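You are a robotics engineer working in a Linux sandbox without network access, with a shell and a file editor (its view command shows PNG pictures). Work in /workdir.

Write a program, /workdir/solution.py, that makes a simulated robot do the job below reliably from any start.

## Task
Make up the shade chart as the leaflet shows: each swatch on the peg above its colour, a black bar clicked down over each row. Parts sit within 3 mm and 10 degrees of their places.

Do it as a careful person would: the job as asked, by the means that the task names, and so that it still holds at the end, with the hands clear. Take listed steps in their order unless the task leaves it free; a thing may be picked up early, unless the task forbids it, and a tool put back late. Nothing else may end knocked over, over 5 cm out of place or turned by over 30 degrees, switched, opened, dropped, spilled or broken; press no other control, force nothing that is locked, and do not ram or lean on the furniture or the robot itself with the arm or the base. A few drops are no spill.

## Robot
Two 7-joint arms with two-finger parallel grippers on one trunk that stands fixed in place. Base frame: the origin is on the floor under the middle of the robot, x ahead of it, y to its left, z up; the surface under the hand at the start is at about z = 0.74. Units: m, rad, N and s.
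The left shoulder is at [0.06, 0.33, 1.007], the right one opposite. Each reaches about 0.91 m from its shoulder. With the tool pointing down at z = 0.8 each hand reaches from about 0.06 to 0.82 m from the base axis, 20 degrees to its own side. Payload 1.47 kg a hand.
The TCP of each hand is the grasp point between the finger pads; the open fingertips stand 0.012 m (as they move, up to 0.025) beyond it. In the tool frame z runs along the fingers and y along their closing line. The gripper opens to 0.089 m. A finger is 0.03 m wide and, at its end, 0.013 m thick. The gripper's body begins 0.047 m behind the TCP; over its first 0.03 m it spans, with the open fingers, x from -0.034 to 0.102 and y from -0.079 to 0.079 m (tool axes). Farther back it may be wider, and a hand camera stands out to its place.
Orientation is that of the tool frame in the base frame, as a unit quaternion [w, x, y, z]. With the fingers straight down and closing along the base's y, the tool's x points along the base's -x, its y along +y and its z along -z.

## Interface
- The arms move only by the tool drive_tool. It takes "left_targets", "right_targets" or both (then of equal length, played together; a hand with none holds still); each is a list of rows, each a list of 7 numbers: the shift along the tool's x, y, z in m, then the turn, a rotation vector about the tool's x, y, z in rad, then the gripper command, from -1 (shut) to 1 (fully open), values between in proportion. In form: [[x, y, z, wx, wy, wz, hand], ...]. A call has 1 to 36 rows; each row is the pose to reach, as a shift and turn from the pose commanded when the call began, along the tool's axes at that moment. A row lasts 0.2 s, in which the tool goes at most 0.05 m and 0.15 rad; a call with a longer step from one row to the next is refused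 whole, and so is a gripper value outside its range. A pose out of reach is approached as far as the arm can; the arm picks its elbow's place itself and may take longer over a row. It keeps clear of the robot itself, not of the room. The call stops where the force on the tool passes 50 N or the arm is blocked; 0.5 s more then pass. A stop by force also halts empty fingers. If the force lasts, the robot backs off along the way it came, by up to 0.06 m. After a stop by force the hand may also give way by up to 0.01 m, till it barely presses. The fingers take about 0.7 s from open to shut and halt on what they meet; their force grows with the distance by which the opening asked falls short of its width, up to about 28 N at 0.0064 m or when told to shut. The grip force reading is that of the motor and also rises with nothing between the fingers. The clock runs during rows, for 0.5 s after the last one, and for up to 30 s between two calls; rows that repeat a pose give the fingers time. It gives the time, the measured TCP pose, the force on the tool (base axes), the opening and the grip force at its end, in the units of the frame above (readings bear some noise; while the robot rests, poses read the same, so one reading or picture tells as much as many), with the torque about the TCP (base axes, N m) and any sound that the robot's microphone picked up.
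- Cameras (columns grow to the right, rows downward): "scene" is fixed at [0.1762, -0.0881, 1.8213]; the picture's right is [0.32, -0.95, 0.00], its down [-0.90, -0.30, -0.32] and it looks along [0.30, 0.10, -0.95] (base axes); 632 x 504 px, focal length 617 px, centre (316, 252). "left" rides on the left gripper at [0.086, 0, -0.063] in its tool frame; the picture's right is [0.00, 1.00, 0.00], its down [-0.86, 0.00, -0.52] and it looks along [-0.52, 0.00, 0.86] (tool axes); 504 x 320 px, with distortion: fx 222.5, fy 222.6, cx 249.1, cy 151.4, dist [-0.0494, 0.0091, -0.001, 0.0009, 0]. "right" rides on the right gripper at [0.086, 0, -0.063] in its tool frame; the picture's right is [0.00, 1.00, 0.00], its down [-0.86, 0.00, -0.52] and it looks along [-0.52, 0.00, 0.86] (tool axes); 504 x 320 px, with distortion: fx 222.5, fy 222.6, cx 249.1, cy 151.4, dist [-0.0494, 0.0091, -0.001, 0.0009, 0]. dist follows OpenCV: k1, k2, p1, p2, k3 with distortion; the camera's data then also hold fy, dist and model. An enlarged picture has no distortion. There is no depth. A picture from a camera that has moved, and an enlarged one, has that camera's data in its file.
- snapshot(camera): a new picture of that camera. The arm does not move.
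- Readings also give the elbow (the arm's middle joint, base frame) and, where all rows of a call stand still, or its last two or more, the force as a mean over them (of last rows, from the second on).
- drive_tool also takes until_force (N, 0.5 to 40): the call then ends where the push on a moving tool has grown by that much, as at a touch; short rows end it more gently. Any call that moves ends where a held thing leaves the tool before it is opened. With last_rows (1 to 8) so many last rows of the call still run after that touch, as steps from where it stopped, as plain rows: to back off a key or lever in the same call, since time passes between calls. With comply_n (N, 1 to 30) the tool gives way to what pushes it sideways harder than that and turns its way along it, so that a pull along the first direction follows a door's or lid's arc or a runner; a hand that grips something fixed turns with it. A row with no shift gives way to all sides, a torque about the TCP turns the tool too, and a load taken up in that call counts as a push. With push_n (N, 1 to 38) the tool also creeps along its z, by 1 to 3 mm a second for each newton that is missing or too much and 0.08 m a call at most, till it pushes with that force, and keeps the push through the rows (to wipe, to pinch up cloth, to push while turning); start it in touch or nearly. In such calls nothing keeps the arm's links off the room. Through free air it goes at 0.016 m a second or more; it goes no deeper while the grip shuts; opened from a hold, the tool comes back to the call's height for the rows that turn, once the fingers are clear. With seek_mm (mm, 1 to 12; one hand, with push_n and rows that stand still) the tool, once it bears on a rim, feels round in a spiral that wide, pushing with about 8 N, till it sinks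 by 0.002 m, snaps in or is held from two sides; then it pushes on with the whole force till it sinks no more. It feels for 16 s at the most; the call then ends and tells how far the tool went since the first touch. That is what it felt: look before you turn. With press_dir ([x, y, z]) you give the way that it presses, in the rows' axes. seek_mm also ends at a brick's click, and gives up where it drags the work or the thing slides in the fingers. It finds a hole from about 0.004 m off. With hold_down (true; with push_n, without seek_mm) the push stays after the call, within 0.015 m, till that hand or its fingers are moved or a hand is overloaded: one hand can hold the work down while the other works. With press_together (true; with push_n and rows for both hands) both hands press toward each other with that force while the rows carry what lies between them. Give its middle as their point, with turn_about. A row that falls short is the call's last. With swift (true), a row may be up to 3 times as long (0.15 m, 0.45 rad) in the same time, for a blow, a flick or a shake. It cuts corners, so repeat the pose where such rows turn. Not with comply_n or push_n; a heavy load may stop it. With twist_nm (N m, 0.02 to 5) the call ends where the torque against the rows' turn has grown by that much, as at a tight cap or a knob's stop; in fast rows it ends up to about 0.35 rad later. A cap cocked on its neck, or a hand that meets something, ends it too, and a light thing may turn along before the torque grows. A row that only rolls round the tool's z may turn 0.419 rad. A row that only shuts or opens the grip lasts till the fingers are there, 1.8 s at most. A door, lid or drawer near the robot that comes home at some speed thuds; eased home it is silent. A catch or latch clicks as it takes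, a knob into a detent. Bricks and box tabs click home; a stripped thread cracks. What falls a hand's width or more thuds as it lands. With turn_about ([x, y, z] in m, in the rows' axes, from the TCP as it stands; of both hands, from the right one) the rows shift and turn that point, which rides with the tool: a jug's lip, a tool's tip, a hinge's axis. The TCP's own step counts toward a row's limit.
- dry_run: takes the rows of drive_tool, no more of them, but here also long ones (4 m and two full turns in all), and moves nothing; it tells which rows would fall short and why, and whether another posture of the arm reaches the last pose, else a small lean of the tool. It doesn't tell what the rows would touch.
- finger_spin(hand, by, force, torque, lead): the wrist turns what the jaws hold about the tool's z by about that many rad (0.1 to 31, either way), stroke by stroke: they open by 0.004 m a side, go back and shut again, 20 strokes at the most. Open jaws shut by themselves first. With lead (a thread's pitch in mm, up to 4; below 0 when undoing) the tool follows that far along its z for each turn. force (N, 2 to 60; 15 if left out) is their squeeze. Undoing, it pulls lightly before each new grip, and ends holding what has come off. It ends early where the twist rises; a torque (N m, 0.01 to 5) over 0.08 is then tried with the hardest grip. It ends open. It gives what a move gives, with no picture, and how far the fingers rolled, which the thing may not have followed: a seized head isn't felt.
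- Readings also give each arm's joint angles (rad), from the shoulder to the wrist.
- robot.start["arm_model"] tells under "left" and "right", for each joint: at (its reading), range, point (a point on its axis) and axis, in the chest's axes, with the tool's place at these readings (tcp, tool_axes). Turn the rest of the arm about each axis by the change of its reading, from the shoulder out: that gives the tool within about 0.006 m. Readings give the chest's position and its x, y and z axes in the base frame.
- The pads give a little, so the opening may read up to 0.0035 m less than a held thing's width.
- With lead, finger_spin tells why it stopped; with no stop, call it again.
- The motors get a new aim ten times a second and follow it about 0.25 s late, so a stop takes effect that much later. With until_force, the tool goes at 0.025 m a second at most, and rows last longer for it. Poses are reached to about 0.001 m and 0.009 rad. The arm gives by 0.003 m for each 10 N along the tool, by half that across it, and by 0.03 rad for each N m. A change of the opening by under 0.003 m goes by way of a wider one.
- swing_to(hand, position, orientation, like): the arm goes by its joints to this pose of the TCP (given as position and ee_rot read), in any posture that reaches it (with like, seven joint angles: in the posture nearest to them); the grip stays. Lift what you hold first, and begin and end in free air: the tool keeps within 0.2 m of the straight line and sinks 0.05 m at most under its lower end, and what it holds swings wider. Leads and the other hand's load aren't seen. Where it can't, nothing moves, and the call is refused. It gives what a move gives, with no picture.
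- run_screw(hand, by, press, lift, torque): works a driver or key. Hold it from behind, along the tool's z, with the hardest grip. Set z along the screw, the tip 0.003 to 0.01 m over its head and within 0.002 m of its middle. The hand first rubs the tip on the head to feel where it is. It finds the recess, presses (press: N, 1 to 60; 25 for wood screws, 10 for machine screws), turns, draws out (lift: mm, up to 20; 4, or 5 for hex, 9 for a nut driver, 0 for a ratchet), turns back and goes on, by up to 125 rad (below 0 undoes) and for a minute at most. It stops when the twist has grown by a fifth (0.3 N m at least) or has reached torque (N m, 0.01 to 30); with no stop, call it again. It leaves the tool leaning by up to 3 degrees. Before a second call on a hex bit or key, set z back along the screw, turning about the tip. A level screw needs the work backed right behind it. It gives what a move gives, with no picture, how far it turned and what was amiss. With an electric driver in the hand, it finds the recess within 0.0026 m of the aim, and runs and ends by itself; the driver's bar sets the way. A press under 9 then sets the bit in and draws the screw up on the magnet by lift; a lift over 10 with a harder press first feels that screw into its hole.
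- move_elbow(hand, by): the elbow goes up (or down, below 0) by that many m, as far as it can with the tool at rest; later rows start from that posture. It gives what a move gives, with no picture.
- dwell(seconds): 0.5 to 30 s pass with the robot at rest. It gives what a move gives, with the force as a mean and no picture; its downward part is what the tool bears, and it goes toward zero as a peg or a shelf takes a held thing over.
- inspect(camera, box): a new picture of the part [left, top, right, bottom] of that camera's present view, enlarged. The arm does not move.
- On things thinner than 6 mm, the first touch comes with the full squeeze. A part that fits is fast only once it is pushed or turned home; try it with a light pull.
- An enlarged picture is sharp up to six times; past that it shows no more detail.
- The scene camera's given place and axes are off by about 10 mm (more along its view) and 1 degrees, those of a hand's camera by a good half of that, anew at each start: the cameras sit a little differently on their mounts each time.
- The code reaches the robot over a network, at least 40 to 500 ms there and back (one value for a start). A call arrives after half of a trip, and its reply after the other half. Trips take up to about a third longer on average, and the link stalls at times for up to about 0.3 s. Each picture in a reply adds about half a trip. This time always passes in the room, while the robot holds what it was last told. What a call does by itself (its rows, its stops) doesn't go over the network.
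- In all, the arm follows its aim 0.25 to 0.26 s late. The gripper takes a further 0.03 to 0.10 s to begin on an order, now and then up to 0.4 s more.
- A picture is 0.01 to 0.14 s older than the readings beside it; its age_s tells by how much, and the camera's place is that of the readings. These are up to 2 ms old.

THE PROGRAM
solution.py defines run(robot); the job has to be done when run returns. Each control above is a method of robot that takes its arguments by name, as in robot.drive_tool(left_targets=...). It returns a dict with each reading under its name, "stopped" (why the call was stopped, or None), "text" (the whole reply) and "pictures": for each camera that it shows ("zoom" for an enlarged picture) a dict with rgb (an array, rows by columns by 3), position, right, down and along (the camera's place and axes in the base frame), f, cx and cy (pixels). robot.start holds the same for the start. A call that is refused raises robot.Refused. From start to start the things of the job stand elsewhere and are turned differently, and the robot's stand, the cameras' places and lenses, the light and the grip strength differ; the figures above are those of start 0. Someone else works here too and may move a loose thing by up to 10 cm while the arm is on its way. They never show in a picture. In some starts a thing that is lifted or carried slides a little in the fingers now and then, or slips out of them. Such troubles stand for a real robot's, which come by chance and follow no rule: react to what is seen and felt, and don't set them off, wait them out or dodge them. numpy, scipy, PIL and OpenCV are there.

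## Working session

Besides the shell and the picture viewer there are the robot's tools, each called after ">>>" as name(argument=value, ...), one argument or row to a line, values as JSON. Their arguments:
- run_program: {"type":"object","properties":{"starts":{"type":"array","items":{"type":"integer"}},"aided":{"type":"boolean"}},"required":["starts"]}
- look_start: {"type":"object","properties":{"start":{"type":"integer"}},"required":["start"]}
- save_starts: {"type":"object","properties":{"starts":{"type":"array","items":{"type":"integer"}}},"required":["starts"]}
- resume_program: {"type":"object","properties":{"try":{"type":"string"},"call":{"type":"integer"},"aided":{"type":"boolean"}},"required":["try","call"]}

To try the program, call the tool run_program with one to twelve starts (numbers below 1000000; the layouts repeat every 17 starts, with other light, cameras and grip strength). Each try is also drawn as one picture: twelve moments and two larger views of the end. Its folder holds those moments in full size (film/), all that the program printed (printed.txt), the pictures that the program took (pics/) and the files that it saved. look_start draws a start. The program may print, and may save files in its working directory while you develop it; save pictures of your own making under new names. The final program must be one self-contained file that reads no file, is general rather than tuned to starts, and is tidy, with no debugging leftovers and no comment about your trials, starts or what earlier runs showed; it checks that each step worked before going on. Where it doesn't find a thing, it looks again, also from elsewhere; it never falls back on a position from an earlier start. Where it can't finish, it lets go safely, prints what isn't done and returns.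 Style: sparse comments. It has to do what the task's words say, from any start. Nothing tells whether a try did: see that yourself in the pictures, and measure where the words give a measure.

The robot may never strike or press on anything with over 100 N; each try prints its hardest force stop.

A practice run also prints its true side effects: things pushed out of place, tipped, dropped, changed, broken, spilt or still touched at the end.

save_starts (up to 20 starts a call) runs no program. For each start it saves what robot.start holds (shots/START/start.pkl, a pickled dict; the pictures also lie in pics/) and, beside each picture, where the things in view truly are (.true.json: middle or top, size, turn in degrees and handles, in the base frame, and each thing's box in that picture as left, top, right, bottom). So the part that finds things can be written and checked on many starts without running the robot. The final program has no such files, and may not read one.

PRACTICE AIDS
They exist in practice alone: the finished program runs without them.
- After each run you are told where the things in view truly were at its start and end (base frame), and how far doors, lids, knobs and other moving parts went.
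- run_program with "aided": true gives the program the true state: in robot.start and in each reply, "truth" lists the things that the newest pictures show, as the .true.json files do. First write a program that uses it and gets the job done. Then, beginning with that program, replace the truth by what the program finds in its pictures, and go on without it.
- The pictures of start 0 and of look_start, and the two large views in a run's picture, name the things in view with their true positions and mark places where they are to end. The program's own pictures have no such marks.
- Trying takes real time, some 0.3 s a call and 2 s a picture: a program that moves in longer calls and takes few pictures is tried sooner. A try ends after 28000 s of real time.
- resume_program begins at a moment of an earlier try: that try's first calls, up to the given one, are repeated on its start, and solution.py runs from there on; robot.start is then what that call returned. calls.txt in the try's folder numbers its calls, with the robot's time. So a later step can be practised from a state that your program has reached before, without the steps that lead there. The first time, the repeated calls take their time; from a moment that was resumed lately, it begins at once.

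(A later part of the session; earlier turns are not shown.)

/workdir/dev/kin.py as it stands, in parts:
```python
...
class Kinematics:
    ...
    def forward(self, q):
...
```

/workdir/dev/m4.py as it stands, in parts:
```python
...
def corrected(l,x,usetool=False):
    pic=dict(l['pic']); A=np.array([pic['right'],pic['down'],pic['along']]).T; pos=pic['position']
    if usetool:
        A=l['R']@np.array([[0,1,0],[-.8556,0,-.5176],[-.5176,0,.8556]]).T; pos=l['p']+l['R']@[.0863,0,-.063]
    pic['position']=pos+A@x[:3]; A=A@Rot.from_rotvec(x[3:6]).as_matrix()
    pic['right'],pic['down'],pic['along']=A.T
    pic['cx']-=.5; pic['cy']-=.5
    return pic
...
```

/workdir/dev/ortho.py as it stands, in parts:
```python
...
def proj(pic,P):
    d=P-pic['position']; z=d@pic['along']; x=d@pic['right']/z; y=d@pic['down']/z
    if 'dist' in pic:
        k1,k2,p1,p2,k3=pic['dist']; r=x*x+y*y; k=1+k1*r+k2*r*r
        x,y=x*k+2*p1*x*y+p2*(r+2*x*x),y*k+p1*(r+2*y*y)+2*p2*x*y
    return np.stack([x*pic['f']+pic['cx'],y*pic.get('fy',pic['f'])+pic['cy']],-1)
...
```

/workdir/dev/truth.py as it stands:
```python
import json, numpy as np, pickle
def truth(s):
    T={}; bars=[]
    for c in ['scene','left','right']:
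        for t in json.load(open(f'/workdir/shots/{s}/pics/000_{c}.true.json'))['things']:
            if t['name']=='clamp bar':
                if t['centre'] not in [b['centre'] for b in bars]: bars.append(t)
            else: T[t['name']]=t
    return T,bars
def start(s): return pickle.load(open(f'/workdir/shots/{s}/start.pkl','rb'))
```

```bash
cd /workdir/dev; cat > m7.py <<'EOF'
exec(open('base.py').read()); exec(open('kin.py').read())
from truth import *; from m4 import corrected, proj
K=Kinematics(start(0),'left')
x=np.array([0.0067,-0.0001,-0.0083,-0.0005,0.0067,0.0022])
ims=[]
for l in pickle.load(open('../runs/007_start0/log.pkl','rb')):
    pic=corrected(l,x); p,R,P,A=K.forward(np.array([l['q']])); k=1.6
    im=cv2.resize(pic['rgb'],None,fx=k,fy=k,interpolation=cv2.INTER_CUBIC)
    def pt(X,c): cv2.circle(im,tuple((proj(pic,X)*k).astype(int)),2,c,-1)
    for i in (1,3,5):
        for t in np.arange(-.1,.151,.05): pt(P[0,i]+t*A[0,i],(255,0,0) if t>0.001 else (0,0,255) if t<-.001 else (0,0,0))
    for t in np.arange(0,.31,.05): pt(p[0]-t*R[0,:,2],(0,160,0))
    ims.append(im[::-1,::-1])
f=cv2.imread('../runs/006_start0/film/05_44s.png')[...,::-1]
cv2.imwrite('../view/a.png',np.hstack(ims+[cv2.resize(f[:400,:400],(512,512))])[...,::-1])
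q=np.array([[-0.66,0.45,1.12,2.33,-0.69,0.51,-3.07]]); p,R,P,A=K.forward(q); print(P[0,3],A[0,3],P[0,5],A[0,5])
for s in range(17):
    K=Kinematics(start(s),'left'); p,R,P,A=K.forward(K.at[None]); print(s,P[0,3],A[0,3],(P[0,3]+.13*A[0,3])[1].round(3),(P[0,5]+.11*A[0,5])[1].round(3))
EOF
python3 m7.py
```

```text
[0.206  0.3834 1.2607] [ 0.373   0.8412 -0.3915] [0.4043 0.1935 1.0419] [0.824  0.5657 0.0307]
0 [-0.0212  0.365   1.2911] [ 0.2702  0.9619 -0.0415] 0.49 0.377
1 [-0.0047  0.4222  1.2825] [ 0.4032  0.8921 -0.2037] 0.538 0.389
2 [0.0126 0.4144 1.2884] [ 0.4279  0.883  -0.1929] 0.529 0.369
3 [0.0087 0.4241 1.2848] [ 0.4327  0.8751 -0.2166] 0.538 0.377
4 [0.0732 0.341  1.3042] [ 0.2414  0.9693 -0.047 ] 0.467 0.361
5 [-0.0069  0.3653  1.2948] [ 0.3051  0.9512 -0.0463] 0.489 0.362
6 [0.0509 0.3625 1.3027] [ 0.1945  0.9757 -0.1005] 0.489 0.395
7 [-0.0013  0.4449  1.2748] [ 0.4424  0.8564 -0.2661] 0.556 0.396
8 [0.0299 0.3483 1.3025] [ 0.3809  0.9244 -0.0187] 0.468 0.316
9 [0.0003 0.3625 1.2967] [ 0.1637  0.9835 -0.0764] 0.49 0.411
10 [0.0531 0.3838 1.2996] [ 0.1274  0.976  -0.1766] 0.511 0.442
11 [0.0419 0.3623 1.3026] [ 0.4152  0.9068 -0.0726] 0.48 0.313
12 [0.0768 0.354  1.3032] [ 0.172   0.981  -0.0896] 0.482 0.398
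13 [0.05   0.3495 1.3039] [ 0.2656  0.9626 -0.0537] 0.475 0.36
14 [0.077  0.3224 1.3042] [-0.1559  0.9872  0.0338] 0.451 0.486
15 [0.0402 0.3566 1.3026] [ 0.2805  0.9575 -0.0674] 0.481 0.361
16 [0.0673 0.3046 1.3034] [-0.0797  0.993   0.0874] 0.434 0.444
```

View /workdir/view/a.png

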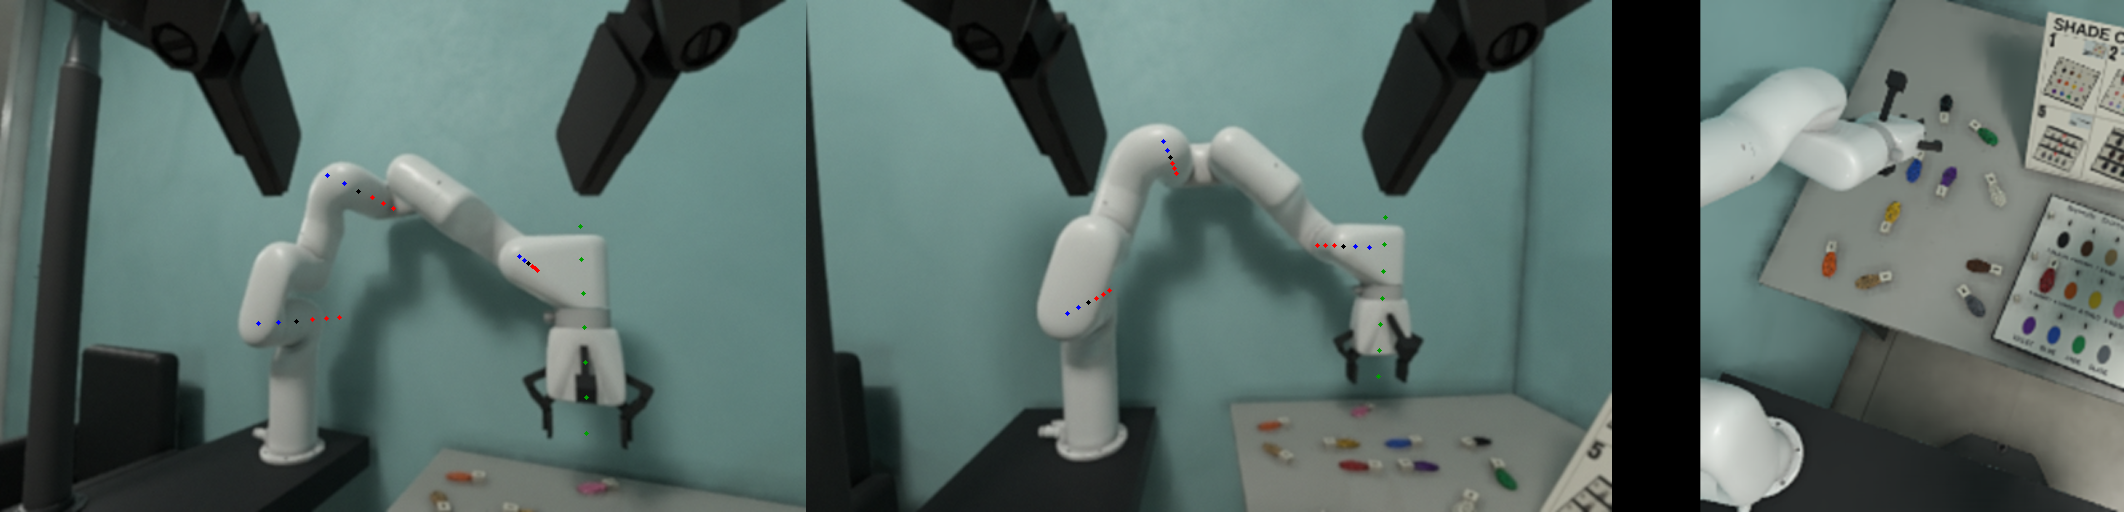

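```bash
mkdir -p /workdir/src; cd /workdir/src; cat > p0_head.py <<'EOF'
"""Make up the shade chart: swatches onto their pegs row by row, then a bar clicked down over each row."""
import itertools

import cv2
import numpy as np
from scipy.optimize import least_squares, linear_sum_assignment
from scipy.spatial.transform import Rotation

# Board frame: origin in the middle of the sheet, x up the page, y to its left.
ROWS = (0.104, 0.018, -0.068)
COLUMNS = (0.069, 0.023, -0.023, -0.069)
PEGS = np.array([(x, y, 0.0) for x in ROWS for y in COLUMNS])
DOTS = PEGS - (0.035, 0, 0)
LABELS = np.vstack([PEGS - (0.064, 0, 0), [(0.130, y, 0) for y in (0.055, 0.0, -0.055)]])
SHEET = (0.145, 0.120)
BOARD = (0.149, 0.124, 0.014)
PEG_TOP, POST_Y, POST_SHOULDER, POST_TOP = 0.010, 0.106, 0.012, 0.0235
# Swatch frame: origin under the middle of the tab, the tuft along -x. Bar frame: under its middle, x along it.
TAB = (0.010, 0.008, 0.012)
SLOT = (0.005, 0.0025)
TUFT = ((-0.010, -0.020, -0.030, -0.038, -0.045, -0.051, -0.056), (0.006, 0.010, 0.0122, 0.013, 0.011, 0.008, 0.004))
BAR = (0.115, 0.007, 0.009)
HOLE = 0.0035
# Leaflet frame: origin in the middle of its foot, x to its back.
LEAFLET_WIDTH, LEAFLET_LENGTH, LEAFLET_LEAN = 0.42, 0.297, np.radians(55)
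WALL_GAP = 0.025
# Tool frame.
FULL_OPEN, TIP, PAD = 0.089, 0.025, 0.015
CAMERA, CAMERA_TILT = np.array([0.086, 0, -0.063]), 0.544
TOOL_DOWN = np.diag([-1.0, 1.0, -1.0, 1.0])

inv = np.linalg.inv
norm = np.linalg.norm


class Trouble(Exception):
    """A step did not work out; the caller may try it another way."""


def pose(x=0.0, y=0.0, z=0.0, yaw=0.0, pitch=0.0, roll=0.0):
    x, y, z, yaw, pitch, roll = np.broadcast_arrays(x, y, z, yaw, pitch, roll)
    T = np.zeros(x.shape + (4, 4))
    angles = np.stack([yaw, pitch, roll], -1).reshape(-1, 3)
    T[..., :3, :3] = Rotation.from_euler('ZYX', angles).as_matrix().reshape(x.shape + (3, 3))
    T[..., :, 3] = np.stack([x, y, z, np.ones(x.shape)], -1)
    return T


def apply(T, points):
    points = np.asarray(points, float)
    if points.ndim == 1:
        return T[..., :3, :3] @ points + T[..., :3, 3]
    return points @ np.swapaxes(T[..., :3, :3], -1, -2) + T[..., None, :3, 3]


def raised(T, height):
    return pose(z=height) @ T


def heading(T):
    return np.arctan2(T[..., 1, 0], T[..., 0, 0])


def difference(A, B):
    """Distance and angle between two poses."""
    return norm(A[:3, 3] - B[:3, 3]), Rotation.from_matrix(A[:3, :3].T @ B[:3, :3]).magnitude()


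def grid(*axes):
    return np.array(list(itertools.product(*axes)), float)


EOF
cat > p1_picture.py <<'EOF'
class Picture:
    """A picture with its camera; mount is the camera's shift and turn from its nominal place."""

    def __init__(self, data, mount=(0,) * 6):
        self.data = data
        self.log = np.log(data['rgb'].astype(np.float32) + 8)
        self.remount(mount)

    def remount(self, mount):
        axes = np.array([self.data[k] for k in ('right', 'down', 'along')]).T
        self.origin = self.data['position'] + axes @ mount[:3]
        self.axes = axes @ Rotation.from_rotvec(mount[3:]).as_matrix()
        return self

    def project(self, points):
        d, c = (points - self.origin) @ self.axes, self.data
        depth = np.maximum(d[..., 2], 1e-3)
        x, y = np.clip(d[..., 0] / depth, -1.6, 1.6), np.clip(d[..., 1] / depth, -1.6, 1.6)
        if c.get('dist') is not None:
            k1, k2, p1, p2, k3 = c['dist']
            r = x * x + y * y
            k = 1 + r * (k1 + r * (k2 + r * k3))
            x, y = x * k + 2 * p1 * x * y + p2 * (r + 2 * x * x), y * k + p1 * (r + 2 * y * y) + 2 * p2 * x * y
        return np.stack([x * c['f'] + c['cx'] - 0.5, y * c.get('fy', c['f']) + c['cy'] - 0.5], -1)

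    def sample(self, points):
        """Log colours at points in the room; NaN outside the picture."""
        uv = self.project(points).astype(np.float32)
        flat = uv.reshape(-1, uv.shape[-2], 2)
        colours = cv2.remap(self.log, flat, None, cv2.INTER_LINEAR, borderValue=(np.nan,) * 3)
        return colours.reshape(uv.shape[:-1] + (3,))

    def plan(self, frame, half_x, half_y, step):
        """The frame's xy plane seen from above, its x along the columns and its y along the rows."""
        nx, ny = round(half_x / step), round(half_y / step)
        x, y = np.meshgrid(np.arange(-nx, nx + 1) * step, np.arange(-ny, ny + 1) * step)
        return self.sample(apply(frame, np.stack([x, y, 0 * x], -1)))

    def pixel(self, point):
        """The size of a pixel at a point."""
        return max((point - self.origin) @ self.axes[:, 2], 0.01) / self.data['f']


def blur(image, sigma):
    """Gaussian blur that ignores NaN."""
    seen = np.isfinite(image).astype(np.float32)
    total = cv2.GaussianBlur(np.nan_to_num(image).astype(np.float32), (0, 0), sigma)
    return total / np.maximum(cv2.GaussianBlur(seen, (0, 0), sigma), 1e-3)


def turned(template, angle):
    middle = (template.shape[1] - 1) / 2, (template.shape[0] - 1) / 2
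    return cv2.warpAffine(template, cv2.getRotationMatrix2D(middle, -np.degrees(angle), 1), template.shape[1::-1])


def correlate(image, template):
    return cv2.filter2D(image, -1, template, borderType=cv2.BORDER_CONSTANT)


def best_turn(respond, angles):
    """For each pixel the best response over the angles, and that angle."""
    best = respond(angles[0])
    which = np.full(best.shape, angles[0])
    for angle in angles[1:]:
        response = respond(angle)
        which[response > best] = angle
        best = np.maximum(best, response)
    return best, which


def peaks(score, radius, least):
    top = (score >= cv2.dilate(score, np.ones((2 * radius + 1,) * 2))) & (score > least)
    return sorted(zip(*np.nonzero(top)), key=lambda at: -score[at])


def at_pixel(frame, shape, step, row, column, yaw):
    return frame @ pose((column - shape[1] // 2) * step, (row - shape[0] // 2) * step, 0, yaw)


EOF
cat > p2_board.py <<'EOF'
def board_print(step, half_x, half_y):
    """How dark the board is from above: rim, dots, pegs and lettering."""
    nx, ny = round(half_x / step), round(half_y / step)
    x, y = np.meshgrid(np.arange(-nx, nx + 1) * step, np.arange(-ny, ny + 1) * step)
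    dark = np.where((abs(x) > SHEET[0]) | (abs(y) > SHEET[1]), 0.3, 0.0)
    dark[(dark > 0) & (abs(x) < BOARD[0] + 0.001) & (abs(y) < BOARD[1] + 0.001)] = 1
    for dot, peg in zip(DOTS, PEGS):
        radius = np.hypot((x - dot[0]) / 0.0167, (y - dot[1]) / 0.0107)
        dark += np.clip((1 - radius) * 0.013 / step + 0.5, 0, 1)
        dark += (abs(x - peg[0]) < 0.006) & (abs(y - peg[1]) < 0.004)
    for label in LABELS:
        dark += 0.3 * ((abs(x - label[0]) < 0.004) & (abs(y - label[1]) < 0.02))
    return dark.astype(np.float32)


def find_board(picture, near, reach):
    """The best match for the board within reach of a pose at the sheet's height, and its score."""
    step = 0.003
    frame = pose(*near[:3, 3])
    dark = -picture.plan(frame, reach + 0.15, reach + 0.15, step).min(-1)
    relief = np.nan_to_num(np.tanh((dark - blur(dark, 4)) / 0.3))
    model = board_print(step, 0.21, 0.21)
    model = blur(model, 0.8) - blur(model, 4)
    best, yaw = best_turn(lambda a: correlate(relief, turned(model, a)), np.radians(np.arange(0, 360, 3.0)))
    at = np.unravel_index(best.argmax(), best.shape)
    return at_pixel(frame, best.shape, step, *at, yaw[at]), best[at] / abs(model).sum()


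EOF
cd ../dev; cat > load.py <<'EOF'
import glob, pickle, time, sys
for f in sorted(glob.glob('/workdir/src/p*.py')): exec(compile(open(f).read(), f, 'exec'))
from truth import truth, start
np.set_printoptions(precision=4, suppress=True, linewidth=200)
def show(a): return np.clip(np.nan_to_num(np.exp(a))-8,0,255).astype(np.uint8)
def write(im, name='a'): cv2.imwrite(f'/workdir/view/{name}.png', np.ascontiguousarray(im[..., ::-1]))
def tile(ims, cols):
    h=max(i.shape[0] for i in ims); w=max(i.shape[1] for i in ims)
    ims=[np.pad(i,((0,h-i.shape[0]),(0,w-i.shape[1]),(0,0))) for i in ims]; ims+= [0*ims[0]]*(-len(ims)%cols)
    return np.vstack([np.hstack(ims[k:k+cols]) for k in range(0,len(ims),cols)])
def line(im, pic, P, col=(255,0,0), closed=True):
    cv2.polylines(im,[(pic.project(np.array(P))*16).astype(np.int32)],closed,col,1,cv2.LINE_AA,4)
def wrap(a): return (a+np.pi)%(2*np.pi)-np.pi
def true_board(t): return pose(*t['centre'][:2],0.754,np.radians(t['yaw']+90))
def true_swatch(t): return pose(*t['centre'][:2],t['centre'][2]-0.006,np.radians(t['yaw']+90))@pose(0.023)
EOF
cat > t1.py <<'EOF'
exec(open('load.py').read())
for s in range(17):
    d=start(s); T,_=truth(s); B=true_board(T['shade board']); o=''
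    for c in ('scene','right','left'):
        t=time.time(); P,sc=find_board(Picture(d['pictures'][c]),pose(.58,0,.754),0.3)
        o+=f' | {c} {sc:.2f} {difference(P,B)[0]*1000:4.0f} {np.degrees(difference(P,B)[1]):4.0f}'
    print(s,o,round(time.time()-t,2))
EOF
python3 t1.py
```

```text
0  | scene 0.50   14    0 | right 0.46   11    0 | left 0.49    4    0 1.45
1  | scene 0.53   19    0 | right 0.40    7    0 | left 0.41    3    0 1.35
2  | scene 0.46   11    1 | right 0.49    9    1 | left 0.52    1    1 1.42
3  | scene 0.26   16    0 | right 0.45    2    0 | left 0.51    3    0 1.22
4  | scene 0.23    8    0 | right 0.50    9    0 | left 0.39    4    0 1.21
5  | scene 0.22  256    3 | right 0.43    4    0 | left 0.51    3    0 1.18
6  | scene 0.49    9    1 | right 0.55    5    1 | left 0.53    3    1 1.38
7  | scene 0.22   37    1 | right 0.44    7    1 | left 0.50    9    1 1.91
8  | scene 0.62    7    0 | right 0.26   23  180 | left 0.38    4    0 1.68
9  | scene 0.45   16    1 | right 0.49    2    1 | left 0.48    5    1 1.74
10  | scene 0.42   19    0 | right 0.45    8    0 | left 0.38    3    0 1.73
11  | scene 0.50   18    1 | right 0.49    7    1 | left 0.44    3    1 1.72
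12  | scene 0.41   23    2 | right 0.51    6    1 | left 0.32    4    2 1.84
13  | scene 0.50    8    0 | right 0.45    8    0 | left 0.48    2    0 1.81
14  | scene 0.57    3    0 | right 0.37    6    0 | left 0.12  203    3 1.6
15  | scene 0.37   14    1 | right 0.54    5    1 | left 0.50   12    1 1.77
16  | scene 0.52    9    0 | right 0.39   10    0 | left 0.22    1    0 1.81
```

```bash
cd /workdir/src; cat > p3_fit.py <<'EOF'
def edge(corners, spacing, tint=(0, 0, 0), weight=1.0, slack=0.0, normal=(0, 0, 1)):
    """Samples along a polyline that runs anticlockwise round a face: place, outward direction, tint, weight, slack.

    The tint is the direction in colour in which the face differs from what is beside it; zero stands for any.
    """
    rows = []
    for a, b in itertools.pairwise(np.array(corners, float)):
        n = max(1, round(norm(b - a) / spacing))
        out = np.cross(b - a, normal) / norm(b - a)
        rows += [[*(a + (b - a) * (k + 0.5) / n), *out, *tint, weight, slack] for k in range(n)]
    return np.array(rows)


def rectangle(half_x, half_y, z):
    return [(half_x, -half_y, z), (half_x, half_y, z), (-half_x, half_y, z), (-half_x, -half_y, z), (half_x, -half_y, z)]


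def edge_strength(picture, shape, poses, gap):
    """For each pose and sample of the shape, how clearly the picture shows an edge there (-1 to 1, NaN if unseen)."""
    gap = max(gap, 1.1 * picture.pixel(np.reshape(poses, (-1, 4, 4))[0, :3, 3]))
    across = shape[:, 3:6] * np.maximum(gap, shape[:, 10:11])
    step = picture.sample(apply(poses, shape[:, :3] - across)) - picture.sample(apply(poses, shape[:, :3] + across))
    tint = shape[:, 6:9]
    contrast = np.where(tint.any(1), (step * tint).sum(-1), norm(step, axis=-1) / 1.7)
    return contrast / (abs(contrast) + 0.15)


def edge_score(pictures, shape, poses, gap=0.0):
    return sum(np.nan_to_num(edge_strength(p, shape, poses, gap)) @ shape[:, 9] for p in pictures) / shape[:, 9].sum()


def fit(pictures, shape, place, spread, gap, rounds=8, samples=250):
    """The arguments of place(), within about spread of zero, that lay the shape on the pictures' edges."""
    random = np.random.default_rng(0)
    spread = np.array(spread, float)
    best, scatter = np.zeros(len(spread)), np.diag(spread ** 2)
    for k in range(rounds):
        trials = np.vstack([best, random.multivariate_normal(best, scatter, samples * (1 if k else 4))])
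        score = edge_score(pictures, shape, place(*trials.T), gap * 0.7 ** k) - 0.002 * ((trials / spread) ** 2).sum(1)
        top = trials[np.argsort(-score)[:samples // 12]]
        best = top[0]
        scatter = (top - best).T @ (top - best) / len(top) + np.diag((0.15 * 0.7 ** k * spread) ** 2)
    return best, float(edge_score(pictures, shape, place(*best))) / len(pictures)


EOF
cd ../dev; cat > t2.py <<'EOF'
exec(open('load.py').read())
def shape(W,Ln,lean):
    top=Ln*np.array([np.cos(lean),0,np.sin(lean)]); w=np.array([0,W/2,0])
    return edge([w,-w,top-w,top+w,w],0.02,(1.5,1,-1.8),normal=(-np.sin(lean),0,np.cos(lean)))
ims=[]
for s,g in [(8,(.945,-.065,-.06)),(0,(.70,-.125,.04)),(3,(.755,.125,.13)),(14,(.61,-.08,.02)),(12,(.74,-.07,0.1)),(10,(.85,-.03,0.1))]:
    d=start(s); pics=[Picture(d['pictures']['scene'])]; best=None
    for lean in np.radians([45,50,55,60,65]):
      for Ln in (.27,.297,.32):
        for W in (.40,.42):
          sh=shape(W,Ln,lean); pl=lambda x,y,a,z:pose(g[0]+x,g[1]+y,.742+z,g[2]+a)
          v,sc=fit(pics,sh,pl,(.02,.02,.08,.005),.012,samples=120)
          if best is None or sc>best[0]: best=(sc,np.degrees(lean),Ln,W,v,sh,pl(*v))
    print(s,best[:5])
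    im=d['pictures']['scene']['rgb'].copy(); line(im,pics[0],apply(best[6],best[5][:,:3])); ims.append(im[:330,250:])
    sh=best[5]; print((pics[0].sample(apply(best[6],sh[:,:3]-.005*sh[:,3:6]))-pics[0].sample(apply(best[6],sh[:,:3]+.005*sh[:,3:6])))[[3,10,24,28,62,66]].round(2).tolist())
write(tile(ims,3))
EOF
python3 t2.py
```

```text
8 (0.6958592188232419, np.float64(59.99999999999999), 0.297, 0.42, array([-0.0082, -0.0073, -0.0212,  0.0182]))
[[0.3199999928474426, 0.3199999928474426, 0.30000001192092896], [0.33000001311302185, 0.33000001311302185, 0.30000001192092896], [0.27000001072883606, 0.25, 0.2199999988079071], [0.2800000011920929, 0.25, 0.23000000417232513], [0.9800000190734863, 0.8199999928474426, 0.800000011920929], [0.8999999761581421, 0.75, 0.7300000190734863]]
0 (0.644477571254071, np.float64(59.99999999999999), 0.297, 0.42, array([ 0.0059, -0.0059,  0.0339, -0.002 ]))
[[0.12999999523162842, 0.11999999731779099, 0.09000000357627869], [0.47999998927116394, 0.49000000953674316, 0.47999998927116394], [0.25999999046325684, 0.23999999463558197, 0.20999999344348907], [0.28999999165534973, 0.25999999046325684, 0.23999999463558197], [0.8899999856948853, 0.7400000095367432, 0.7300000190734863], [0.8999999761581421, 0.75, 0.7300000190734863]]
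3 (0.6494049638200353, np.float64(59.99999999999999), 0.297, 0.42, array([-0.0052, -0.0046,  0.0027,  0.0185]))
[[0.28999999165534973, 0.2800000011920929, 0.25999999046325684], [0.4000000059604645, 0.4000000059604645, 0.3799999952316284], [0.3100000023841858, 0.2800000011920929, 0.25], [0.3400000035762787, 0.30000001192092896, 0.27000001072883606], [0.8999999761581421, 0.7400000095367432, 0.7099999785423279], [0.8600000143051147, 0.7099999785423279, 0.6800000071525574]]
14 (0.6288342157328372, np.float64(59.99999999999999), 0.297, 0.42, array([-0.0031, -0.0228,  0.0177,  0.0089]))
[[0.3799999952316284, 0.3499999940395355, 0.33000001311302185], [0.36000001430511475, 0.3499999940395355, 0.3400000035762787], [1.159999966621399, 1.0700000524520874, 1.100000023841858], [0.6100000143051147, 0.5400000214576721, 0.5699999928474426], [0.6899999976158142, 0.44999998807907104, 0.41999998688697815], [0.38999998569488525, 0.3199999928474426, 0.28999999165534973]]
12 (0.5882823732370007, np.float64(65.0), 0.27, 0.42, array([ 0.0648,  0.0089, -0.0727,  0.0247]))
[[0.5299999713897705, 0.5099999904632568, 0.49000000953674316], [0.36000001430511475, 0.3499999940395355, 0.33000001311302185], [0.30000001192092896, 0.27000001072883606, 0.25], [0.33000001311302185, 0.30000001192092896, 0.2800000011920929], [1.059999942779541, 0.8799999952316284, 0.8700000047683716], [1.0299999713897705, 0.8999999761581421, 0.8999999761581421]]
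10 (0.6044912113990067, np.float64(59.99999999999999), 0.297, 0.42, array([ 0.0463,  0.0195, -0.0948,  0.0044]))
[[0.4399999976158142, 0.46000000834465027, 0.4399999976158142], [0.38999998569488525, 0.38999998569488525, 0.3700000047683716], [0.30000001192092896, 0.27000001072883606, 0.25], [0.3199999928474426, 0.2800000011920929, 0.27000001072883606], [0.9399999976158142, 0.8100000023841858, 0.8100000023841858], [0.9800000190734863, 0.8199999928474426, 0.8199999928474426]]
```

View /workdir/view/a.png

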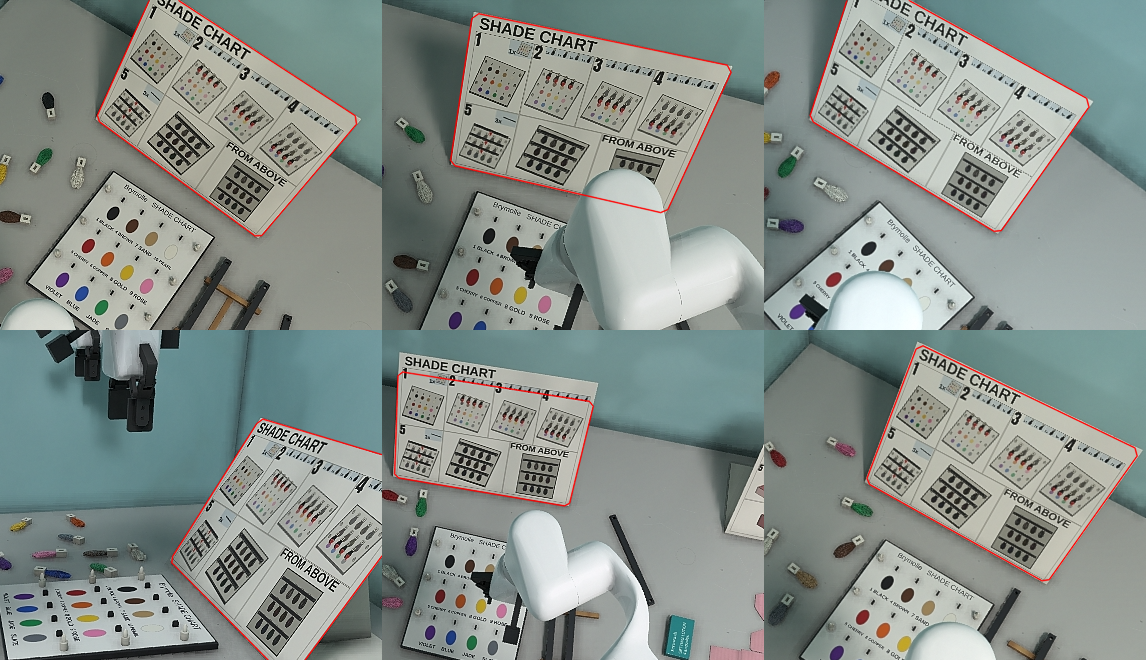

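```bash
cd /workdir/src; sed -i 's/np.radians(55)/np.radians(60)/' p0_head.py; cat > p4_room.py <<'EOF'
def find_leaflet(pictures, board, table):
    """The leaflet stands somewhere beyond the board and is brighter than what is round it."""
    top = LEAFLET_LENGTH * np.array([np.cos(LEAFLET_LEAN), 0, np.sin(LEAFLET_LEAN)])
    side = np.array([0, LEAFLET_WIDTH / 2, 0])
    face = (-np.sin(LEAFLET_LEAN), 0, np.cos(LEAFLET_LEAN))
    shape = edge([side, -side, top - side, top + side, side], 0.025, (0.5, 0.3, 0.2), normal=face)
    trials = grid(np.arange(0.14, 0.40, 0.012), np.arange(-0.3, 0.3, 0.02), np.arange(-0.45, 0.46, 0.06))
    trials[:, :2] += board[:2, 3]
    score = edge_score(pictures, shape, pose(*trials.T[:2], table, trials[:, 2]), 0.012)
    found = []
    for x, y, yaw in trials[np.argsort(-score)[:6]]:
        def place(dx, dy, turn):
            return pose(x + dx, y + dy, table, yaw + turn)
        shift, quality = fit(pictures, shape, place, (0.01, 0.02, 0.04), 0.012, rounds=3, samples=120)
        found.append((place(*shift), quality))
    return max(found, key=lambda f: f[1])


def find_wall(pictures, board, table):
    """The y of the wall beside the table: there the colour changes sharply along a straight line."""
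    xs, ys = board[0, 3] + np.arange(-0.15, 0.3, 0.015), np.arange(0.40, 0.80, 0.002)
    points = grid(xs, ys, [table]).reshape(len(xs), len(ys), 3)
    steps = []
    for picture in pictures:
        colour = picture.sample(points)
        steps.append(colour[:, :-6, 0] - colour[:, 6:, 0])
    strength = np.nan_to_num(np.tanh(np.vstack(steps) / 0.3)).mean(0)
    return ys[3 + strength.argmax()] + WALL_GAP, strength.max()


EOF
cd ../dev; cat > t3.py <<'EOF'
exec(open('load.py').read())
ims=[]
for s in range(17):
    d=start(s); T,_=truth(s); B=true_board(T['shade board'])
    pics=[Picture(d['pictures'][c]) for c in ('scene','left','right')]
    t=time.time(); Lf,q=find_leaflet(pics,B,.74); t=time.time()-t
    w,ws=find_wall(pics[:2],B,.74)
    sw=np.array([true_swatch(v)[:2,3] for k,v in T.items() if 'swatch' in k])
    print(s,(Lf[:2,3]-B[:2,3]).round(3),round(heading(Lf),2),round(q,2),round(t,1),'wall',round(w,3),round(ws,2),[round(find_wall([p],B,.74)[0],3) for p in pics],'gap',round(w-sw[:,1].max(),3))
    top=.297*np.array([.5,0,.866]); side=np.array([0,.21,0])
    im=d['pictures']['scene']['rgb'].copy(); line(im,pics[0],apply(Lf,[side,-side,top-side,top+side])); line(im,pics[0],[[.3,w-.025,.74],[1,w-.025,.74]]); ims.append(cv2.resize(im[:380],None,fx=.42,fy=.42,interpolation=cv2.INTER_AREA))
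write(tile(ims,6))
EOF
python3 t3.py
```

```text
0 [ 0.211 -0.033] 0.05 0.07 1.2 wall 0.511 0.32 [np.float64(0.479), np.float64(0.509), np.float64(0.475)] gap 0.081
1 [0.223 0.038] 0.2 0.18 1.1 wall 0.523 0.45 [np.float64(0.523), np.float64(0.543), np.float64(0.545)] gap 0.089
2 [ 0.258 -0.029] 0.03 0.19 1.2 wall 0.537 0.46 [np.float64(0.535), np.float64(0.547), np.float64(0.549)] gap 0.077
3 [0.247 0.115] 0.16 0.08 1.0 wall 0.601 0.43 [np.float64(0.615), np.float64(0.601), np.float64(0.581)] gap 0.122
4 [ 0.24  -0.046] -0.02 0.14 1.0 wall 0.503 0.3 [np.float64(0.523), np.float64(0.501), np.float64(0.515)] gap 0.104
5 [0.218 0.032] -0.03 0.27 1.0 wall 0.485 0.45 [np.float64(0.481), np.float64(0.497), np.float64(0.471)] gap 0.065
6 [ 0.236 -0.045] 0.03 0.15 1.0 wall 0.551 0.53 [np.float64(0.545), np.float64(0.557), np.float64(0.431)] gap 0.121
7 [0.227 0.032] -0.01 0.12 1.3 wall 0.553 0.49 [np.float64(0.549), np.float64(0.607), np.float64(0.607)] gap 0.09
8 [0.177 0.022] -0.13 0.09 1.3 wall 0.515 0.64 [np.float64(0.517), np.float64(0.509), np.float64(0.541)] gap 0.087
9 [0.276 0.144] 0.04 0.14 1.3 wall 0.501 0.61 [np.float64(0.511), np.float64(0.501), np.float64(0.497)] gap 0.13
10 [0.27  0.024] -0.01 0.16 1.3 wall 0.551 0.47 [np.float64(0.551), np.float64(0.565), np.float64(0.561)] gap 0.122
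11 [ 0.264 -0.034] -0.06 0.26 1.5 wall 0.497 0.41 [np.float64(0.495), np.float64(0.509), np.float64(0.491)] gap 0.061
12 [0.267 0.031] 0.03 0.2 1.3 wall 0.493 0.46 [np.float64(0.509), np.float64(0.493), np.float64(0.495)] gap 0.129
13 [0.261 0.069] 0.06 0.16 1.6 wall 0.503 0.51 [np.float64(0.507), np.float64(0.501), np.float64(0.525)] gap 0.106
14 [ 0.196 -0.014] 0.02 0.05 1.7 wall 0.495 0.37 [np.float64(0.519), np.float64(0.497), np.float64(0.491)] gap 0.092
15 [0.244 0.013] -0.1 0.15 1.4 wall 0.495 0.52 [np.float64(0.501), np.float64(0.491), np.float64(0.471)] gap 0.097
16 [ 0.205 -0.007] 0.05 0.15 1.5 wall 0.501 0.58 [np.float64(0.499), np.float64(0.501), np.float64(0.483)] gap 0.1
```

View /workdir/view/a.png

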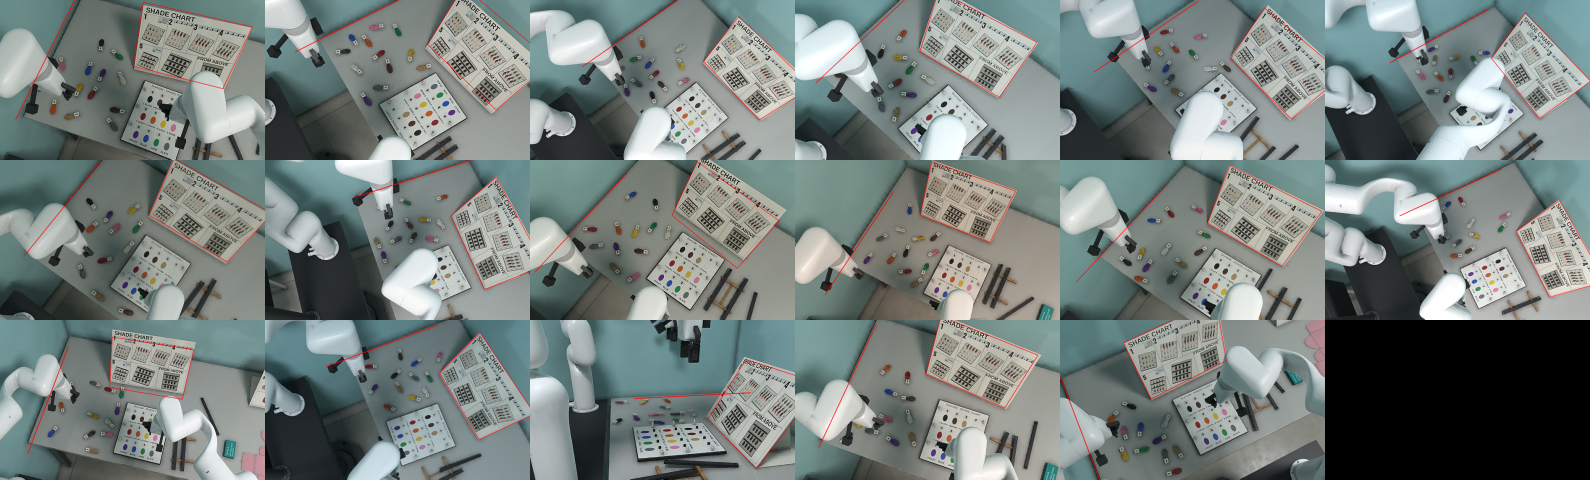

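```bash
cd /workdir; ls -la . src dev runs; wc -l src/* dev/*.py
```

```text
.:
total 44
drwxr-xr-x  9 agent agent 4096 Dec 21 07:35 .
drwxr-xr-x 22 root  root  4096 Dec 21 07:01 ..
drwxr-xr-x  2 agent agent 4096 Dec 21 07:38 dev
drwxr-xr-x  2 agent agent 4096 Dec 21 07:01 pics
drwxr-xr-x  8 agent agent 4096 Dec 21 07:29 runs
drwxr-xr-x 19 agent agent 4096 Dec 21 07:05 shots
-rw-r--r--  1 agent agent 5980 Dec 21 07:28 solution.py
drwxr-xr-x  2 agent agent 4096 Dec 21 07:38 src
drwxr-xr-x  3 agent agent 4096 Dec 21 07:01 start0
drwxr-xr-x  2 agent agent 4096 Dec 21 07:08 view

dev:
total 92
drwxr-xr-x 2 agent agent 4096 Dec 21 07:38 .
drwxr-xr-x 9 agent agent 4096 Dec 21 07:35 ..
-rw-r--r-- 1 agent agent 2962 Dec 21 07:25 base.py
-rw-r--r-- 1 agent agent 1439 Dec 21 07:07 e1.py
-rw-r--r-- 1 agent agent 2585 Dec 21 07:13 e2.py
-rw-r--r-- 1 agent agent 1806 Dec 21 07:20 e3.py
-rw-r--r-- 1 agent agent 3141 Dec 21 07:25 e4.py
-rw-r--r-- 1 agent agent  655 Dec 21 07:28 e5.py
-rw-r--r-- 1 agent agent 2363 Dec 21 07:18 kin.py
-rw-r--r-- 1 agent agent 1057 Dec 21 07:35 load.py
-rw-r--r-- 1 agent agent 1005 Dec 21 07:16 m1.py
-rw-r--r-- 1 agent agent 2963 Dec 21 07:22 m2.py
-rw-r--r-- 1 agent agent 1115 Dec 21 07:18 m3.py
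-rw-r--r-- 1 agent agent 2910 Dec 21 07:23 m4.py
-rw-r--r-- 1 agent agent 2497 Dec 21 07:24 m5.py
-rw-r--r-- 1 agent agent  355 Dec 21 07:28 m6.py
-rw-r--r-- 1 agent agent 1163 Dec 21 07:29 m7.py
-rw-r--r-- 1 agent agent  642 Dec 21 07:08 mont.py
-rw-r--r-- 1 agent agent 1114 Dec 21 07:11 ortho.py
-rw-r--r-- 1 agent agent  379 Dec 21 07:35 t1.py
-rw-r--r-- 1 agent agent 1101 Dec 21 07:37 t2.py
-rw-r--r-- 1 agent agent  877 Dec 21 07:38 t3.py
-rw-r--r-- 1 agent agent  443 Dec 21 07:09 truth.py

runs:
total 32
drwxr-xr-x 8 agent agent 4096 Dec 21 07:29 .
drwxr-xr-x 9 agent agent 4096 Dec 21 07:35 ..
drwxr-xr-x 3 agent agent 4096 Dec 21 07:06 002_start1
drwxr-xr-x 4 agent agent 4096 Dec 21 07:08 003_start0
drwxr-xr-x 4 agent agent 4096 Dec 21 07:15 004_start0
drwxr-xr-x 4 agent agent 4096 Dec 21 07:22 005_start0
drwxr-xr-x 4 agent agent 4096 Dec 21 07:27 006_start0
drwxr-xr-x 4 agent agent 4096 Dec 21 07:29 007_start0

src:
total 28
drwxr-xr-x 2 agent agent 4096 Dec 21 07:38 .
drwxr-xr-x 9 agent agent 4096 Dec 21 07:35 ..
-rw-r--r-- 1 agent agent 2497 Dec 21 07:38 p0_head.py
-rw-r--r-- 1 agent agent 3317 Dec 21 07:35 p1_picture.py
-rw-r--r-- 1 agent agent 1466 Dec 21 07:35 p2_board.py
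-rw-r--r-- 1 agent agent 2371 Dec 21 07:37 p3_fit.py
-rw-r--r-- 1 agent agent 1581 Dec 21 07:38 p4_room.py
   72 src/p0_head.py
   79 src/p1_picture.py
   28 src/p2_board.py
   45 src/p3_fit.py
   30 src/p4_room.py
   54 dev/base.py
   27 dev/e1.py
   44 dev/e2.py
   33 dev/e3.py
   58 dev/e4.py
   12 dev/e5.py
   46 dev/kin.py
   15 dev/load.py
   20 dev/m1.py
   54 dev/m2.py
   15 dev/m3.py
   47 dev/m4.py
   39 dev/m5.py
    7 dev/m6.py
   18 dev/m7.py
   13 dev/mont.py
   21 dev/ortho.py
    7 dev/t1.py
   17 dev/t2.py
   12 dev/t3.py
   10 dev/truth.py
  823 total
```

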